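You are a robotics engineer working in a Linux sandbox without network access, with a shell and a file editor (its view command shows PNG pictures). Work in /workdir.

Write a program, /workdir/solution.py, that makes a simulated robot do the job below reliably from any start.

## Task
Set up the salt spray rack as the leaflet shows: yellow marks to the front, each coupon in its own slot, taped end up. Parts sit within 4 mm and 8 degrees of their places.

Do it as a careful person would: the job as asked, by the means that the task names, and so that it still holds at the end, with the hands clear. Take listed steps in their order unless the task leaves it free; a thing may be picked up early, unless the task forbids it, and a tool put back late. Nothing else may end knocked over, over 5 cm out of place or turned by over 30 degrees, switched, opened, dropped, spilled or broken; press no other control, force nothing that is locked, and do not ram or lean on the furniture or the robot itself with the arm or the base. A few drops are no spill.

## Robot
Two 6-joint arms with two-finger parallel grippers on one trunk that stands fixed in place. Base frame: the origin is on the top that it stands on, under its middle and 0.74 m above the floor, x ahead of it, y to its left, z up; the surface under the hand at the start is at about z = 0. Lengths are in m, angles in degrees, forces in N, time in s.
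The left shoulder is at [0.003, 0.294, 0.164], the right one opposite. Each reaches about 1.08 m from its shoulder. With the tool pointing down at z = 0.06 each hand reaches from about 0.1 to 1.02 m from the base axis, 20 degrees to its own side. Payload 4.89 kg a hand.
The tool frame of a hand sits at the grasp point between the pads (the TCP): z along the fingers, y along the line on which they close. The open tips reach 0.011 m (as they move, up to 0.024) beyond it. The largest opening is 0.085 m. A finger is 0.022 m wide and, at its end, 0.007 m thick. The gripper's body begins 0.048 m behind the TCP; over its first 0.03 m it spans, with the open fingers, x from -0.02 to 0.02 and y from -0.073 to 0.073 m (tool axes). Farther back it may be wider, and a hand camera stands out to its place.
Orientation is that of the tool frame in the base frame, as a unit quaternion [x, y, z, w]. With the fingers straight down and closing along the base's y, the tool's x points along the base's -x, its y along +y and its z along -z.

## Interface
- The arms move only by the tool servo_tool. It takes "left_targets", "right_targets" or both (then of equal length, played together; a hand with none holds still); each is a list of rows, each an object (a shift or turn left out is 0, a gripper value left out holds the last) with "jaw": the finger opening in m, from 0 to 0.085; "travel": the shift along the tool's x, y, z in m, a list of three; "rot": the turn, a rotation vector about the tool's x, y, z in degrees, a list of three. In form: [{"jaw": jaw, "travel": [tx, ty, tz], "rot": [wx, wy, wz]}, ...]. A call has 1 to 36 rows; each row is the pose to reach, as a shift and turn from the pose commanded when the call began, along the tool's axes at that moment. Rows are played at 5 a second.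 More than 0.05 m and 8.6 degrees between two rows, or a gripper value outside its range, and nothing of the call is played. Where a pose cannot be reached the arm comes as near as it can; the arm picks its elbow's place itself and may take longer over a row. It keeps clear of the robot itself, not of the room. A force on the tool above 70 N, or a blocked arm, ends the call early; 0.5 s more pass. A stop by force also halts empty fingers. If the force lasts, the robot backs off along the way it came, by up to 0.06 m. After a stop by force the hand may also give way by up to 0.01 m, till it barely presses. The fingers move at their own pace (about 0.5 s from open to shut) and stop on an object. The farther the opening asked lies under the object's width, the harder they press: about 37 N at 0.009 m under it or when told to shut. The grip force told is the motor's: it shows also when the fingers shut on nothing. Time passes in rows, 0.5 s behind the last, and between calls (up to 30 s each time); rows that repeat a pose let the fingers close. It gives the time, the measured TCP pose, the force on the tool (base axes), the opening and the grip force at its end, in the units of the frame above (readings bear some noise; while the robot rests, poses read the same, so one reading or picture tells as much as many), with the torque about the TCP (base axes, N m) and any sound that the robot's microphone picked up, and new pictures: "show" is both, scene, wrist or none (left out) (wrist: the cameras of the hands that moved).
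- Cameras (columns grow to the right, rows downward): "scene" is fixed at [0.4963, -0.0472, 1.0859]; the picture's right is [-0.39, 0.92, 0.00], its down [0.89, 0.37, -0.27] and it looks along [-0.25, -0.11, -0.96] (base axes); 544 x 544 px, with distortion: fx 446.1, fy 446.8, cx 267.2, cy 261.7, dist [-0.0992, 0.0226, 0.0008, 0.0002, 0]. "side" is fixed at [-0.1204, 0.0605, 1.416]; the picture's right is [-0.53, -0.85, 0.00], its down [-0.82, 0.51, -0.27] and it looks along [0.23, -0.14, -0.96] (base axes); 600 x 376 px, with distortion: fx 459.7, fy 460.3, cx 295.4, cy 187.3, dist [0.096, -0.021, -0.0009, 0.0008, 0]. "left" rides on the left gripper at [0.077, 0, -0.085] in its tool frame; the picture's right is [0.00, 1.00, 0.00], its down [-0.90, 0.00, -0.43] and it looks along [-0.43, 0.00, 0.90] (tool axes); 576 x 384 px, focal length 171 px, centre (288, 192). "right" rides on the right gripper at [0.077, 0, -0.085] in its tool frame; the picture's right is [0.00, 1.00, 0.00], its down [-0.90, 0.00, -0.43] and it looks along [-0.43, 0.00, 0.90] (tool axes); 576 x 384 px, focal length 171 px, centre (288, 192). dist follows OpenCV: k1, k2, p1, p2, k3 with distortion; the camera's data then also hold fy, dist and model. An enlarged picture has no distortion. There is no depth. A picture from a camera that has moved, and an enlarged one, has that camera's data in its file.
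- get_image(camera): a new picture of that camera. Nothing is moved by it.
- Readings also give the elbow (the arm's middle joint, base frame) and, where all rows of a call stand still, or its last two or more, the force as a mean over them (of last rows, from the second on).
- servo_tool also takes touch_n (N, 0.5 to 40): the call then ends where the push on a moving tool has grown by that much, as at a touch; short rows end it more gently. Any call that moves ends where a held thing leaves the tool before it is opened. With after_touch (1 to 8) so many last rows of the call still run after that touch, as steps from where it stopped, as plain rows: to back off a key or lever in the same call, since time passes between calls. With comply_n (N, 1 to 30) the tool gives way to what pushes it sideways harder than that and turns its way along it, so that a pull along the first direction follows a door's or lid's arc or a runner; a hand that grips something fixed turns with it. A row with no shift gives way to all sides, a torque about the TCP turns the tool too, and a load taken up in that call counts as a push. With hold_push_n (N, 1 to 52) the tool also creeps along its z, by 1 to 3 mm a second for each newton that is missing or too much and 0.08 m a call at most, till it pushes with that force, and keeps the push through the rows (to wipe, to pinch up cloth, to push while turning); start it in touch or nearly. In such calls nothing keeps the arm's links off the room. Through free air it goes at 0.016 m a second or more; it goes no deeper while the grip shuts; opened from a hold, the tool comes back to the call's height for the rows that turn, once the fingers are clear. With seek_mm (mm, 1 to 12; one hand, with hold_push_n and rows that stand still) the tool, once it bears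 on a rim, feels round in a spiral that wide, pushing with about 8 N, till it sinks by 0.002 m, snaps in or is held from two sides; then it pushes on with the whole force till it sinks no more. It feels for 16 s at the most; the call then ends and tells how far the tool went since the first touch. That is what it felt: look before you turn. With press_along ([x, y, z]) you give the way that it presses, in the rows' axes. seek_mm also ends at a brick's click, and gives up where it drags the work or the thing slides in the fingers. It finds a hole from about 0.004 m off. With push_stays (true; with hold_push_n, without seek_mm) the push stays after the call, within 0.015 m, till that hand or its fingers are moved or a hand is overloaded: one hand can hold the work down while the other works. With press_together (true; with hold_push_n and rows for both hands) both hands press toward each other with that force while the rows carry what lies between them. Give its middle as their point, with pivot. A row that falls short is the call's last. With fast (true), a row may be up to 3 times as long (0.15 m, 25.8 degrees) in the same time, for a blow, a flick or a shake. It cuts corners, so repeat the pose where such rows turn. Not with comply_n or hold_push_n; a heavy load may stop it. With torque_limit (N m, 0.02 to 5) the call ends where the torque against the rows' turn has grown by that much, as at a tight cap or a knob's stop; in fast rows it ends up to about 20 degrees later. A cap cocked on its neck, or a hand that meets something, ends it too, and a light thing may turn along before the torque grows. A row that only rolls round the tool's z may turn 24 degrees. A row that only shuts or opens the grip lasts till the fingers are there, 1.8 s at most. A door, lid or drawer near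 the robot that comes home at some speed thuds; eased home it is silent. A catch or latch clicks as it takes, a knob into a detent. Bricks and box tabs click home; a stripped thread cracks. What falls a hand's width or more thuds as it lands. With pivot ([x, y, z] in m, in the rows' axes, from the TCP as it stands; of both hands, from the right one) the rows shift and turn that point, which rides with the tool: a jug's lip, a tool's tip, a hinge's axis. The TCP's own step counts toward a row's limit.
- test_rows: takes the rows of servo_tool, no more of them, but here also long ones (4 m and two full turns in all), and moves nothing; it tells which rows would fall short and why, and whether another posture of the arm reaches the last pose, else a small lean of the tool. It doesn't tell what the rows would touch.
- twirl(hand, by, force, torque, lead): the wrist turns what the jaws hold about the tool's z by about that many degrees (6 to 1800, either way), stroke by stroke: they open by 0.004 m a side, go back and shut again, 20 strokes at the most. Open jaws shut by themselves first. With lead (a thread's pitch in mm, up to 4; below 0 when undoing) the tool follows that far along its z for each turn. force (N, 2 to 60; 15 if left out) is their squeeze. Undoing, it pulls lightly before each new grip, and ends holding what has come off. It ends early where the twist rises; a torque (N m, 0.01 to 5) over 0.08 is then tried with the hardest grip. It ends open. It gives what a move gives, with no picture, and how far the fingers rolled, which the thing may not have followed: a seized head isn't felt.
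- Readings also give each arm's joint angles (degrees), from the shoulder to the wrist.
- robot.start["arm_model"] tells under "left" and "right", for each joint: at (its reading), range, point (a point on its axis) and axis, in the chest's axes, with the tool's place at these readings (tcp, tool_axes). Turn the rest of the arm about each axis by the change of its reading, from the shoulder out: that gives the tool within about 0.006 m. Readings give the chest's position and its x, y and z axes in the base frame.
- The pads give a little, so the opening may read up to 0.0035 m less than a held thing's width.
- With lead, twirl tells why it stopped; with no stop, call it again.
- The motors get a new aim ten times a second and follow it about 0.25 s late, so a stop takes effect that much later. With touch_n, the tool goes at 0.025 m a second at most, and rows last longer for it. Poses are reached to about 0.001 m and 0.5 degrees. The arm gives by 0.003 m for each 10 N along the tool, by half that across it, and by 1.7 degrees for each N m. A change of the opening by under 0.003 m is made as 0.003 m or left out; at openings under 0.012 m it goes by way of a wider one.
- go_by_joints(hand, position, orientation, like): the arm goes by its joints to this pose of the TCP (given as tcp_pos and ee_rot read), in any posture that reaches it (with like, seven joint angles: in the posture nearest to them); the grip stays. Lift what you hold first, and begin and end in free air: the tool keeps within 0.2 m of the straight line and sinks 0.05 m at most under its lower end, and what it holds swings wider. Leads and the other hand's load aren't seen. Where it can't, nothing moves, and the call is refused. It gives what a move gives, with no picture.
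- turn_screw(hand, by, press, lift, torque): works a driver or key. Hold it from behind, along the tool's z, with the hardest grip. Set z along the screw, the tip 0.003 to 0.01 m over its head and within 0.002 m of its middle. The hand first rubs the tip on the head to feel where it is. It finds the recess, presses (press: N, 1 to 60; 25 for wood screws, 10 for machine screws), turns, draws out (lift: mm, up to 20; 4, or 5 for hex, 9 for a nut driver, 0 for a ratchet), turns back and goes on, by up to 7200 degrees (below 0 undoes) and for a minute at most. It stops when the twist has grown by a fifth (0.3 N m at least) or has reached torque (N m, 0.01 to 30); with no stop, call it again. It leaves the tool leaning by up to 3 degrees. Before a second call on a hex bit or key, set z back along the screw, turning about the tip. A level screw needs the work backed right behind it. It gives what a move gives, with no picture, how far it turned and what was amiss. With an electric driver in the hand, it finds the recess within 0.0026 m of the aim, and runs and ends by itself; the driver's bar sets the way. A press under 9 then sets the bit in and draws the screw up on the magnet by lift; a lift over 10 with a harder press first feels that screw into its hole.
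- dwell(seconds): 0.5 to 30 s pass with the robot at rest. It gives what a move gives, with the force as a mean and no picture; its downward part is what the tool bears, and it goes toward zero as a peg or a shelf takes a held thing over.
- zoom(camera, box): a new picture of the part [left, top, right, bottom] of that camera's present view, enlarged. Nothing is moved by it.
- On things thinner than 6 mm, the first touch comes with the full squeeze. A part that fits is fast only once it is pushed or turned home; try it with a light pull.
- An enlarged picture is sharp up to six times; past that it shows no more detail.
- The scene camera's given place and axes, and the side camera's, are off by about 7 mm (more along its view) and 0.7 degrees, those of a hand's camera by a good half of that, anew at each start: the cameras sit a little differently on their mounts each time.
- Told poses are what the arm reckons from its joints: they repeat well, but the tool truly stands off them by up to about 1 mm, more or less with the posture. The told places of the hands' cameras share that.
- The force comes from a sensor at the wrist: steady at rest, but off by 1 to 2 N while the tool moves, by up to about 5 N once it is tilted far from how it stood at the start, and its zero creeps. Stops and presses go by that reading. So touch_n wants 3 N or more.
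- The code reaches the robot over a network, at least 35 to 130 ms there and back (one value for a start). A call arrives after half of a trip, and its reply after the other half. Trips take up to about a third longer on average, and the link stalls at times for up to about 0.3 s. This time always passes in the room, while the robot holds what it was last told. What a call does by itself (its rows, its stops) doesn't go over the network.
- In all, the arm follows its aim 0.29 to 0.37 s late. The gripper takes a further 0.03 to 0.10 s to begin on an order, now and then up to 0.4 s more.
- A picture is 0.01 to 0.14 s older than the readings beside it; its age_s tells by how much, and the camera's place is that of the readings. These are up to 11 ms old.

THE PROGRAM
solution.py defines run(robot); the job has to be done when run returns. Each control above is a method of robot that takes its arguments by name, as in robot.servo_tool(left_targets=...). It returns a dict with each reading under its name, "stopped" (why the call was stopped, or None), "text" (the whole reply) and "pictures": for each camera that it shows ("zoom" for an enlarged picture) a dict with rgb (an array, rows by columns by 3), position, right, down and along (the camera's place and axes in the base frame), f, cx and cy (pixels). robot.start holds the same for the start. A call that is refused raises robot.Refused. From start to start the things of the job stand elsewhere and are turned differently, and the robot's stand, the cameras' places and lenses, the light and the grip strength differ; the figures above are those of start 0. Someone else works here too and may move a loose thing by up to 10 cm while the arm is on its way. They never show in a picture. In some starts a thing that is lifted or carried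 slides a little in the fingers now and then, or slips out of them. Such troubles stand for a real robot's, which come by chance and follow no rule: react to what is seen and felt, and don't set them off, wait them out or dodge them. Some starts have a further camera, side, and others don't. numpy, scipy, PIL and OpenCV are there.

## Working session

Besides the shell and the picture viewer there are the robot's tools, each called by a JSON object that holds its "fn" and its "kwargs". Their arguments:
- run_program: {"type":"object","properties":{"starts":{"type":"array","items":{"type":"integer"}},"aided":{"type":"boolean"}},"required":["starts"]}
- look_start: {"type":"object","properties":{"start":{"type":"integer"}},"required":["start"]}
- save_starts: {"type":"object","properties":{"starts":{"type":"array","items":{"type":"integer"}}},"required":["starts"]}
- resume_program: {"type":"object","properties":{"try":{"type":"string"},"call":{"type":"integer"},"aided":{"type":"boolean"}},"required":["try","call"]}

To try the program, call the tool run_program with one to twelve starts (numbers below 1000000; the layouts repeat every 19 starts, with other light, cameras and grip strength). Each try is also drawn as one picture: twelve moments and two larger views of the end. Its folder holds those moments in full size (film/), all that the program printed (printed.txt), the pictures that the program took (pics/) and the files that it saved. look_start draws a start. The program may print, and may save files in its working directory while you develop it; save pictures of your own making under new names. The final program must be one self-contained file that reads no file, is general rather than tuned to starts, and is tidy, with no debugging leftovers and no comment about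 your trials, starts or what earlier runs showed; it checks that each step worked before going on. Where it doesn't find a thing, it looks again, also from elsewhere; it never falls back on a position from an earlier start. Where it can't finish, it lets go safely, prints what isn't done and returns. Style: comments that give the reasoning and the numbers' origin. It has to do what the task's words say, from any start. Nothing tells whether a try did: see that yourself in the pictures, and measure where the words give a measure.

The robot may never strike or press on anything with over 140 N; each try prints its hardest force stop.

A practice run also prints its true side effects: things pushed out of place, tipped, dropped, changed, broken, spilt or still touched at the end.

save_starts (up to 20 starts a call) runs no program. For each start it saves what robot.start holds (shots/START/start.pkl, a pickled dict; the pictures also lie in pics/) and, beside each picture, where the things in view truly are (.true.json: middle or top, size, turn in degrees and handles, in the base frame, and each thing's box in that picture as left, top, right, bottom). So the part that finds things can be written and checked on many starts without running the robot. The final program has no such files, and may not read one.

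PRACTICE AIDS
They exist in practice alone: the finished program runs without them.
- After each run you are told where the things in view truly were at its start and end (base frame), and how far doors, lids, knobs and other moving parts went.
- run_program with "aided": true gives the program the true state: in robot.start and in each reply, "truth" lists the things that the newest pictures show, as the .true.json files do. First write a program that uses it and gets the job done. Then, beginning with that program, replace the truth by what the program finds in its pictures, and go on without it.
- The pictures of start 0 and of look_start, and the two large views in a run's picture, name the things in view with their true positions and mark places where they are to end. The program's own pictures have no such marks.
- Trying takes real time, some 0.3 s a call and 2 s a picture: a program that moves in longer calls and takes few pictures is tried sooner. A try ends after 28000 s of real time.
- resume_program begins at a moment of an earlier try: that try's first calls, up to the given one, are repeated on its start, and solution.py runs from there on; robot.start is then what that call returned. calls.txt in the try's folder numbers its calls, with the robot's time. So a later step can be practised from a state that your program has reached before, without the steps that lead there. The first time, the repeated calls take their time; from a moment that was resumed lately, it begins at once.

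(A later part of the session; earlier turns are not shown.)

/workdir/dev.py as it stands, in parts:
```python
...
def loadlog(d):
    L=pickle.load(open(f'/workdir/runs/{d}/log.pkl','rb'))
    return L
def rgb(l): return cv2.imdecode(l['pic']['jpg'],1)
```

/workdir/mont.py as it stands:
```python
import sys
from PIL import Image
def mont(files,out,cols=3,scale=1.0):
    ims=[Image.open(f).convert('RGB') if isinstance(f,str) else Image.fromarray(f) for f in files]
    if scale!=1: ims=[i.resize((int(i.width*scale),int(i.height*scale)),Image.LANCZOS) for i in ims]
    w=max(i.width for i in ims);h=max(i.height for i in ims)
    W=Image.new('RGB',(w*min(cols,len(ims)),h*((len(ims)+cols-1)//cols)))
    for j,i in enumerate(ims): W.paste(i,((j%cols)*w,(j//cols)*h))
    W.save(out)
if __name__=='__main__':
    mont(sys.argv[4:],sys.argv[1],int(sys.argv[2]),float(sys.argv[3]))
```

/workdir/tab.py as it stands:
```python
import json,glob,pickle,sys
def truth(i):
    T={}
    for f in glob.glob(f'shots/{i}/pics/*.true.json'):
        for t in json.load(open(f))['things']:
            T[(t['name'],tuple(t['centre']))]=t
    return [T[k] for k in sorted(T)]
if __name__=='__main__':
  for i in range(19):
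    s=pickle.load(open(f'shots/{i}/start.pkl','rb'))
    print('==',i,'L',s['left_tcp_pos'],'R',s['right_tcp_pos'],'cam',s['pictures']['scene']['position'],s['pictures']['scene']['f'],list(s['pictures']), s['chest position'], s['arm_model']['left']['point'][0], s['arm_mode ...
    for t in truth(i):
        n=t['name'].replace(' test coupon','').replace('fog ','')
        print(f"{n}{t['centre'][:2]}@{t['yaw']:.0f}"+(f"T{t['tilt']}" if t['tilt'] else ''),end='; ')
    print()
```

View /workdir/start0/pics/000_scene.png

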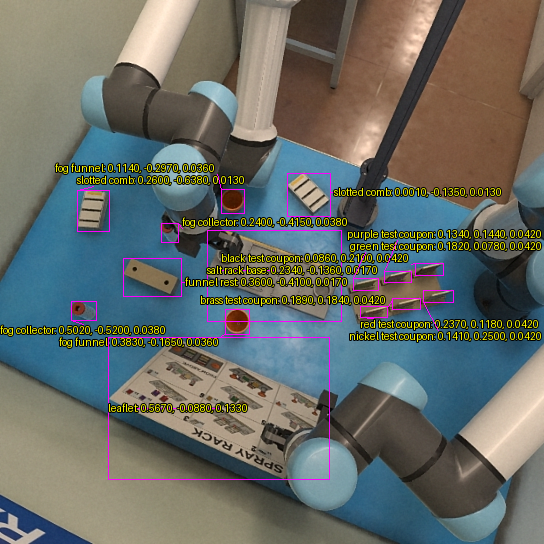

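```bash
cd /workdir && cat t9.py && grep -h insert runs/006_start{0,1,6}/printed.txt | cut -c1-170 | head -24; ls runs/006_start0/pics | head -8; ls runs/006_start0/pics | wc -l; du -sh runs/006_start0 runs/006_start0/*; df -h . | tail -1; cat runs/006_start0/pics/$(ls runs/006_start0/pics | grep json | head -1); grep -h -A1 "DROP" runs/006_start*/printed.txt | cut -c1-330 | head -40
```

```text
from vd import *
def job(r):
    L,cams,c=calibrated(r);rng=np.random.default_rng(0);out=[]
    for i,see in zip(c['idx'],c['see']):
        tag=L[i]['tag'].split(':')[0]
        if tag.startswith('survey'): continue
        v=mkview(L[i],cams);W=[Th(*s) for s in see];H=hider(W)
        for w in W:
            d=norm(w.T[:2,3]-L[i]['T'][:2,3])
            if d>.25 or (tag!='wide' and d>.04): continue
            play=AT_REST if w.name in COLOURS else AT_REST*(STANDING>0)
            T=fit(w.look,w.T,[v],H(w),play,pose(w.T[:3,3]),.008);a=agreement(w.look,T,[v],H(w))
            an=rng.uniform(0,7);T0=shift(*(rng.uniform(.02,.06)*np.array([np.cos(an),np.sin(an)])))@w.T@turn('z',rng.uniform(-20,20))
            T2=fit(w.look,T0,[v],H(w),play,pose(T0[:3,3]),.008);b=agreement(w.look,T2,[v],H(w))
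            out.append((tag,w.name,a,norm(apply(T,w.look.centre)-apply(w.T,w.look.centre)),b,norm(T2[:3,3]-w.T[:3,3]),r,i))
    return out
from multiprocessing import Pool
cv2.setNumThreads(1)
with Pool(2) as p: R=sum(p.map(job,RUNS,1),[])
pickle.dump(R,open('t9.pkl','wb'))
ims=[]
for n in KINDS:
    im=np.full((330,330,3),255,'u1')
    for k in range(11): cv2.line(im,(15+30*k,15),(15+30*k,315),(225,)*3);cv2.line(im,(15,15+30*k),(315,15+30*k),(225,)*3)
    for tag,name,a,d,b,d2,r,i in R:
        if name!=n: continue
        if a[0]>20: cv2.circle(im,(int(15+300*a[1]),int(315-300*a[2])),2 if a[0]>60 else 1,(0,160,0) if tag=='wide' else (0,0,255),-1)
        if b[0]>20 and d2>.008: cv2.circle(im,(int(15+300*b[1]),int(315-300*b[2])),2 if b[0]>60 else 1,(255,0,0),-1)
    cv2.putText(im,n,(200,310),0,.6,(0,0,0));ims.append(im)
    print(n,[(t,np.percentile([x[3]*1e3 for x in R if x[1]==n and x[0]==t and x[2][0]>20] or [0],[50,95,100]).round(1).tolist()) for t in('wide','hover','near')])
mont(ims,'v/a.png',5)
71.5   insert None [-0.2  0.5 -0.6] [-1.6 -2.6  7. ]
107.6   insert stopped in row 7 (right hand): the force on the tool changed [-0.3  0.4 -0.3] [0.6 0.7 1.5]
146.7   insert None [-0.1  0.3 -0.1] [1.  0.6 4.8]
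187.4   insert None [ 0.2 -0.1  0.8] [ 0.7 -0.4  2.3]
230.6   insert None [0.3 0.1 0.8] [ 0.  -0.4  4. ]
272.2   insert None [-0.2  0.8  0.3] [ 1.6 -0.9  3.2]
313.3   insert None [0.2 0.2 0.6] [1.3 0.9 1.1]
354.3   insert None [ 0.2  0.8 -0.1] [1.7 0.1 3.7]
397.8   insert None [-0.5  0.2  0. ] [1.7 1.1 4.9]
441.8   insert None [ 0.   0.1 -0.3] [-0.7 -0.9  6.3]
485.9   insert None [-0.4 -0.2 -1. ] [-0.1  0.6  5.8]
528.9   insert stopped in row 17 (left hand): the force on the tool changed [-1.2  0.3 -1.5] [0.1 0.1 1.5]
71.2   insert stopped in row 6 (right hand): the force on the tool changed [-0.2 -0.  -5.9] [-0.2  0.2  0.2]
122.0   insert stopped in row 7 (left hand): the force on the tool changed  [-0.2  0.1 -0.1] [-0.1  0.4  2.6]
161.9   insert stopped in row 14 (left hand): the force on the tool changed [ 0.5 -0.1 -0.8] [-0.4 -0.2  1.7]
201.9   insert None [-0.2 -0.   0.2] [-0.9 -0.3  4.8]
242.9   insert None [-0.2 -0.1  0.7] [-0.4 -1.8  4.1]
283.6   insert None [-0.1 -0.5  1.2] [-0.6  0.1  4.1]
329.2   insert None [-0.3  0.7 -0. ] [ 0.8 -1.6  4.4]
374.2   insert None [ 0.3 -0.2  0.9] [ 0.  -0.7  2.7]
419.9   insert stopped in row 12 (right hand): the force on the tool change [-0.7  0.5 -0.3] [0.1 1.1 0.6]
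462.8   insert None [-0.9 -0.3  0.5] [-0.4 -1.6  3.1]
502.0   insert None [-0.5 -0.4 -1.5] [-0.7  0.4  6.6]
547.3   insert stopped in row 17 (left hand): the force on the tool changed [-0.3  0.4 -1.3] [0.1 0.4 0.7]
000_left.json
000_left.png
000_right.json
000_right.png
000_scene.json
000_scene.png
000_side.json
000_side.png
278
79M	runs/006_start0
/dev/vda        252G  2.6G   79G   4% /
{"position": [0.4813, 0.0495, 0.351], "right": [0.0015, 1.0, 0.0012], "down": [0.9033, -0.0018, 0.429], "along": [0.429, 0.0005, -0.9033], "f": 170.7, "cx": 288.0, "cy": 192.0, "age_s": 0.089}236.1 DROPPED? travel
238.7 MOVED brass [0.394 0.381 0.042] [0.391 0.383 0.041] -121.0 5
238.7 DROP {'name': 'nickel test coupon', 'centre': [0.416, 0.307, 0.004], 'size': [0.05, 0.003, 0.075], 'yaw': 28.0, 'tilt': 88, 'foot_top_z': [0.0, 0.007]} tool [0.3445 0.029  0.2449]
259.7 transfer black left 1.65 tool z [ 0. -0. -1.] [-0.34  0.01 -0.94]
--
417.4 DROPPED? lift
420.1 DROP {'name': 'fog collector', 'centre': [0.519, -0.184, 0.016], 'size': [0.032, 0.032, 0.075], 'yaw': 23.0, 'tilt': 90, 'foot_top_z': [-0.004, 0.036]} tool [ 0.479  -0.2468  0.1773]
436.1 transfer collector right 1.74 tool z [-0. -0. -1.] [ 0. -0. -1.]
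--
71.1 DROPPED? travel
73.7 DROP {'name': 'slotted comb', 'centre': [0.194, -0.001, 0.038], 'size': [0.058, 0.1, 0.026], 'yaw': -82.0, 'tilt': 0, 'foot_top_z': [0.025, 0.051]} tool [0.1943 0.0156 0.1385]
88.6 transfer comb right 1.89 tool z [ 0.  0. -1.] [ 0.  0. -1.]
--
427.0 DROPPED? travel
429.6 DROP {'name': 'fog collector', 'centre': [0.337, -0.016, 0.016], 'size': [0.032, 0.032, 0.075], 'yaw': 72.0, 'tilt': 90, 'foot_top_z': [-0.007, 0.039]} tool [0.3322 0.0713 0.2156]
445.6 transfer collector right 2.76 tool z [-0.48 -0.15 -0.87] [-0.33  0.37 -0.87]
--
62.6 DROPPED? pre
65.1 DROP {'name': 'slotted comb', 'centre': [0.284, 0.017, 0.031], 'size': [0.058, 0.1, 0.026], 'yaw': -86.0, 'tilt': 0, 'foot_top_z': [0.018, 0.044]} tool [0.2843 0.0173 0.0757]
79.7 transfer comb right 2.29 tool z [ 0. -0. -1.] [-0. -0. -1.]
--
106.9 DROPPED? lift
109.5 DROP {'name': 'slotted comb', 'centre': [0.303, -0.337, 0.013], 'size': [0.058, 0.1, 0.026], 'yaw': -163.0, 'tilt': 0, 'foot_top_z': [0.0, 0.026]} tool [ 0.301  -0.3324  0.1378]
126.0 transfer purple right 1.85 tool z [ 0.  0. -1.] [-0.2   0.28 -0.94]
--
107.8 DROPPED? pre
110.4 DROP {'name': 'slotted comb', 'centre': [0.253, -0.016, 0.038], 'size': [0.058, 0.1, 0.026], 'yaw': -177.0, 'tilt': 0, 'foot_top_z': [0.025, 0.051]} tool [ 0.2332 -0.0409  0.0745]
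127.9 transfer red left 1.49 tool z [-0. -0. -1.] [-0.01  0.34 -0.94]
--
286.9 DROPPED? lift
289.5 MOVED funnel [ 0.22  -0.313  0.036] [ 0.209 -0.311  0.017] 75.0 68
289.5 DROP {'name': 'fog collector', 'centre': [0.267, -0.308, 0.016], 'size': [0.032, 0.032, 0.075], 'yaw': -117.0, 'tilt': 90, 'foot_top_z': [-0.006, 0.039]} tool [ 0.3147 -0.32    0.1779]
307.0 transfer collector right 2.06 tool z [ 0.  0. -1.] [-0.  0. -1.]
```

```bash
cd /workdir && cat > t10.py <<'EOF'
import pickle,numpy as np
R=pickle.load(open('t9.pkl','rb'))
for n in sorted({x[1] for x in R}):
    f=lambda v,p:np.percentile(v,p).round(2).tolist() if len(v) else None
    print(n,'wide',f([x[2][1]*x[2][2] for x in R if x[1]==n and x[0]=='wide' and x[2][0]>40],[0,3,50]),'close',f([x[2][1]*x[2][2] for x in R if x[1]==n and x[0]!='wide' and x[2][0]>20],[0,3,50]),'wrong',f([x[4][1]*x[4][2] for x in R if x[1]==n and x[4][0]>40 and x[5]>.008],[50,75,90,100]))
EOF
python3 t10.py; python3 - <<'EOF'
import sys;sys.path.insert(0,'/workdir')
from dev import *
L=loadlog('006_start0')
for l in L[:3]+L[14:24]: print(l['tag'],rgb(l).shape,round(l['pic']['f']),l['pic'].get('age_s'))
EOF
```

```text
base wide [0.17, 0.18, 0.4] close None wrong [0.08, 0.09, 0.12, 0.14]
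black wide [0.41, 0.46, 0.61] close [0.56, 0.57, 0.76] wrong [0.01, 0.03, 0.06, 0.18]
brass wide [0.22, 0.24, 0.65] close [0.55, 0.57, 0.74] wrong [0.01, 0.04, 0.06, 0.14]
collector wide [0.28, 0.35, 0.56] close [0.45, 0.48, 0.65] wrong [0.01, 0.02, 0.04, 0.14]
comb wide [0.55, 0.56, 0.67] close [0.65, 0.67, 0.74] wrong [0.02, 0.05, 0.09, 0.23]
funnel wide [0.1, 0.16, 0.54] close [0.46, 0.48, 0.67] wrong [0.02, 0.03, 0.05, 0.18]
green wide [0.3, 0.35, 0.6] close [0.56, 0.57, 0.78] wrong [0.01, 0.03, 0.06, 0.15]
leaflet wide [0.69, 0.69, 0.7] close None wrong [0.12, 0.13, 0.14, 0.15]
nickel wide [0.3, 0.38, 0.62] close [0.46, 0.47, 0.67] wrong [0.02, 0.04, 0.07, 0.13]
purple wide [0.36, 0.39, 0.61] close [0.49, 0.5, 0.78] wrong [0.01, 0.03, 0.06, 0.23]
red wide [0.54, 0.56, 0.73] close [0.53, 0.54, 0.83] wrong [0.02, 0.03, 0.03, 0.09]
rest wide [0.16, 0.2, 0.4] close None wrong [0.04, 0.06, 0.1, 0.23]
stand wide [0.44, 0.45, 0.58] close [0.45, 0.47, 0.57] wrong [0.06, 0.09, 0.11, 0.16]
survey (384, 576, 3) 307 0.094
survey (384, 576, 3) 307 0.08
surveywide (384, 576, 3) 171 0.1
surveywide (384, 576, 3) 171 0.069
wide:comb (384, 576, 3) 171 0.068
hover:comb (384, 576, 3) 512 0.087
near:comb (384, 576, 3) 341 0.068
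around:comb (384, 576, 3) 341 0.087
grip:comb (384, 576, 3) 374 0.093
lift:comb (384, 576, 3) 374 0.08
over:comb (384, 576, 3) 374 0.089
pre:comb (384, 576, 3) 374 0.098
in:comb (384, 576, 3) 374 0.069
```

```bash
cd /workdir && grep -h -B6 "DROPPED" runs/006_start*/printed.txt | cut -c1-420 | head -70; grep -l "nickel test coupon', 'centre': \[0.416" runs/006*/printed.txt
```

```text
206.9   placed [43.6 40.5 58. ] 23 180.0
206.9 transfer nickel left 1.74 tool z [ 0. -0. -1.] [-0.34  0.01 -0.94]
228.0   grip 0.05 27.1 [-0.1  0.   0.2]
228.0    grip in hand [ 0.4  0.4 -0.9] tilt 0 0 yaw -121.0 -121 jaw 0.05 27.1 [-0.1  0.   0.2]
231.4    lift in hand [ 0.4  0.4 -0.7] tilt 1 0 yaw -121.0 -121 jaw 0.05 26.2 [ 0.8  0.2 -1.4]
236.1 travel stopped in row 19 (left hand): the held thing left the tool; the commanded pose is now the measured one (np.float64(0.0866384141376845), np.float64(11.949988420819684)) 3 stopped in row 19 (left hand): the held thing left the tool; the commanded pose is now the measured one [0.3444 0.0288 0.2451] {}
236.1 DROPPED? travel
--
394.2   placed [ 43.7 -19.5  58. ] 23 0.0
394.2 transfer collector right 1.4 tool z [ 0. -0. -1.] [ 0. -0. -1.]
414.4   grip 0.0308 26.4 [ 0.9  0.1 -0.2]
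414.4    grip in hand [ 0.2  0.3 -0.5] tilt 0 0 yaw -167.0 -32 jaw 0.0308 26.4 [ 0.9  0.1 -0.2]
417.4 lift stopped in row 5 (right hand): the held thing left the tool; the commanded pose is now the measured one [ 0.4789 -0.2468  0.1771] : [[1.0, 0.0, 0.0], [0.0, 1.0, 0.0], [0.0, 0.0, 1.0]]
stopped in row 5 (right hand): the held thing left the tool; the commanded pose is now the measured one
417.4 DROPPED? lift
--
33.0 transfer comb left 1.93 tool z [ 0.  0. -1.] [ 0.  0. -1.]
33.0 park right [45.  15.  40.  55.  90.  68.3] 0.002928173788216415
65.0   grip 0.058 33.0 [-0.1 -0.8  0.8]
65.0    grip in hand [ 0.2 -1.1  0.4] tilt 0 0 yaw -2.0 -2 jaw 0.058 33.0 [-0.1 -0.8  0.8]
68.1    lift in hand [-0.  -1.1  0.5] tilt 0 0 yaw -2.0 -2 jaw 0.058 32.5 [-0.6 -0.5 -1.8]
71.1 travel stopped in row 13 (left hand): the held thing left the tool; the commanded pose is now the measured one (np.float64(0.0014622261690708815), np.float64(0.5420766804574475)) 2 stopped in row 13 (left hand): the held thing left the tool; the commanded pose is now the measured one [0.1943 0.0156 0.1386] {}
71.1 DROPPED? travel
--
395.6   placed [-44.  -19.3  58. ] 23 0.0
395.6 transfer collector right 1.68 tool z [ 0. -0. -1.] [ 0. -0. -1.]
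418.9   grip 0.032 35.3 [-0.1  0.1  0.9]
418.9    grip in hand [ 0.6 -0.   0.2] tilt 0 0 yaw 95.0 -85 jaw 0.032 35.3 [-0.1  0.1  0.9]
422.0    lift in hand [ 0.8 -0.2  0.9] tilt 1 0 yaw 94.0 -85 jaw 0.032 34.7 [ 0.5  0.6 -0.5]
427.0 travel stopped in row 20 (right hand): the held thing left the tool; the commanded pose is now the measured one (np.float64(0.20364197740200665), np.float64(14.155708475628323)) 3 stopped in row 20 (right hand): the held thing left the tool; the commanded pose is now the measured one [0.3321 0.0714 0.2156] {}
427.0 DROPPED? travel
--
54.6   grip 0.058 41.7 [-0.4 -0.1  0.8]
54.6    grip in hand [-0.6 -0.6  0.1] tilt 0 0 yaw -2.0 -2 jaw 0.058 41.7 [-0.4 -0.1  0.8]
57.6    lift in hand [-0.  -0.3  0.2] tilt 0 0 yaw -2.0 -2 jaw 0.058 42.1 [-0.2 -0.2 -1.3]
61.2    over in hand [-0.  -0.1 -0.1] tilt 0 0 yaw -86.0 -86 jaw 0.058 41.3 [ 0.1 -0.3 -1.2]
62.6 pre stopped in row 4 (left hand): the held thing left the tool; the commanded pose is now the measured one [0.2845 0.0173 0.0757] : [[1.0, 0.0, 0.0], [0.0, 1.0, 0.0], [0.0, 0.0, 1.0]]
stopped in row 4 (left hand): the held thing left the tool; the commanded pose is now the measured one
62.6 DROPPED? pre
--
85.7   placed [43.8 -0.2 31. ] 0 0.0
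85.7 transfer comb left 2.25 tool z [ 0.07 -0.25 -0.97] [ 0.15 -0.21 -0.97]
104.2   grip 0.0581 31.9 [ 0.3 -0.8  0.9]
104.2    grip in hand [-1.   0.7 -0.3] tilt 0 0 yaw -164.0 -164 jaw 0.0581 31.9 [ 0.3 -0.8  0.9]
106.9 lift stopped in row 4 (left hand): the held thing left the tool; the commanded pose is now the measured one [ 0.301  -0.3324  0.1378] : [[1.0, 0.0, 0.0], [0.0, 1.0, 0.0], [0.0, 0.0, 1.0]]
stopped in row 4 (left hand): the held thing left the tool; the commanded pose is now the measured one
106.9 DROPPED? lift
--
100.0   grip 0.0581 28.2 [-0.1 -0.2  0.6]
100.0    grip in hand [-0.1 -0.2  0.5] tilt 0 0 yaw 177.0 177 jaw 0.0581 28.2 [-0.1 -0.2  0.6]
103.1    lift in hand [-0.4 -0.3  0.7] tilt 1 1 yaw 177.0 177 jaw 0.0581 28.0 [ 0.3 -0.5 -1.7]
105.6    over in hand [0.  0.  0.7] tilt 0 0 yaw -179.0 -179 jaw 0.0581 27.1 [ 0.4 -0.3 -1. ]
107.8 pre stopped in row 6 (left hand): the held thing left the tool; the commanded pose is now the measured one [ 0.2332 -0.0409  0.0745] : [[1.0, 0.0, 0.0], [0.0, 1.0, 0.0], [0.0, 0.0, 1.0]]
stopped in row 6 (left hand): the held thing left the tool; the commanded pose is now the measured one
107.8 DROPPED? pre
--
258.2 park right [ 30.  -20.   70.   50.   90.  -61.5] 0.0
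283.9   grip 0.0318 27.9 [0.2 0.8 1. ]
283.9    grip in hand [ 0.7 -0.  -0.5] tilt 0 0 yaw -87.0 -87 jaw 0.0318 27.9 [0.2 0.8 1. ]
286.9 lift stopped in row 5 (left hand): the held thing left the tool; the commanded pose is now the measured one [ 0.3147 -0.32    0.1782] : [[1.0, 0.0, 0.0], [0.0, 1.0, 0.0], [0.0, 0.0, 1.0]]
heard: thud
stopped in row 5 (left hand): the held thing left the tool; the commanded pose is now the measured one
286.9 DROPPED? lift
runs/006_start10/printed.txt
```

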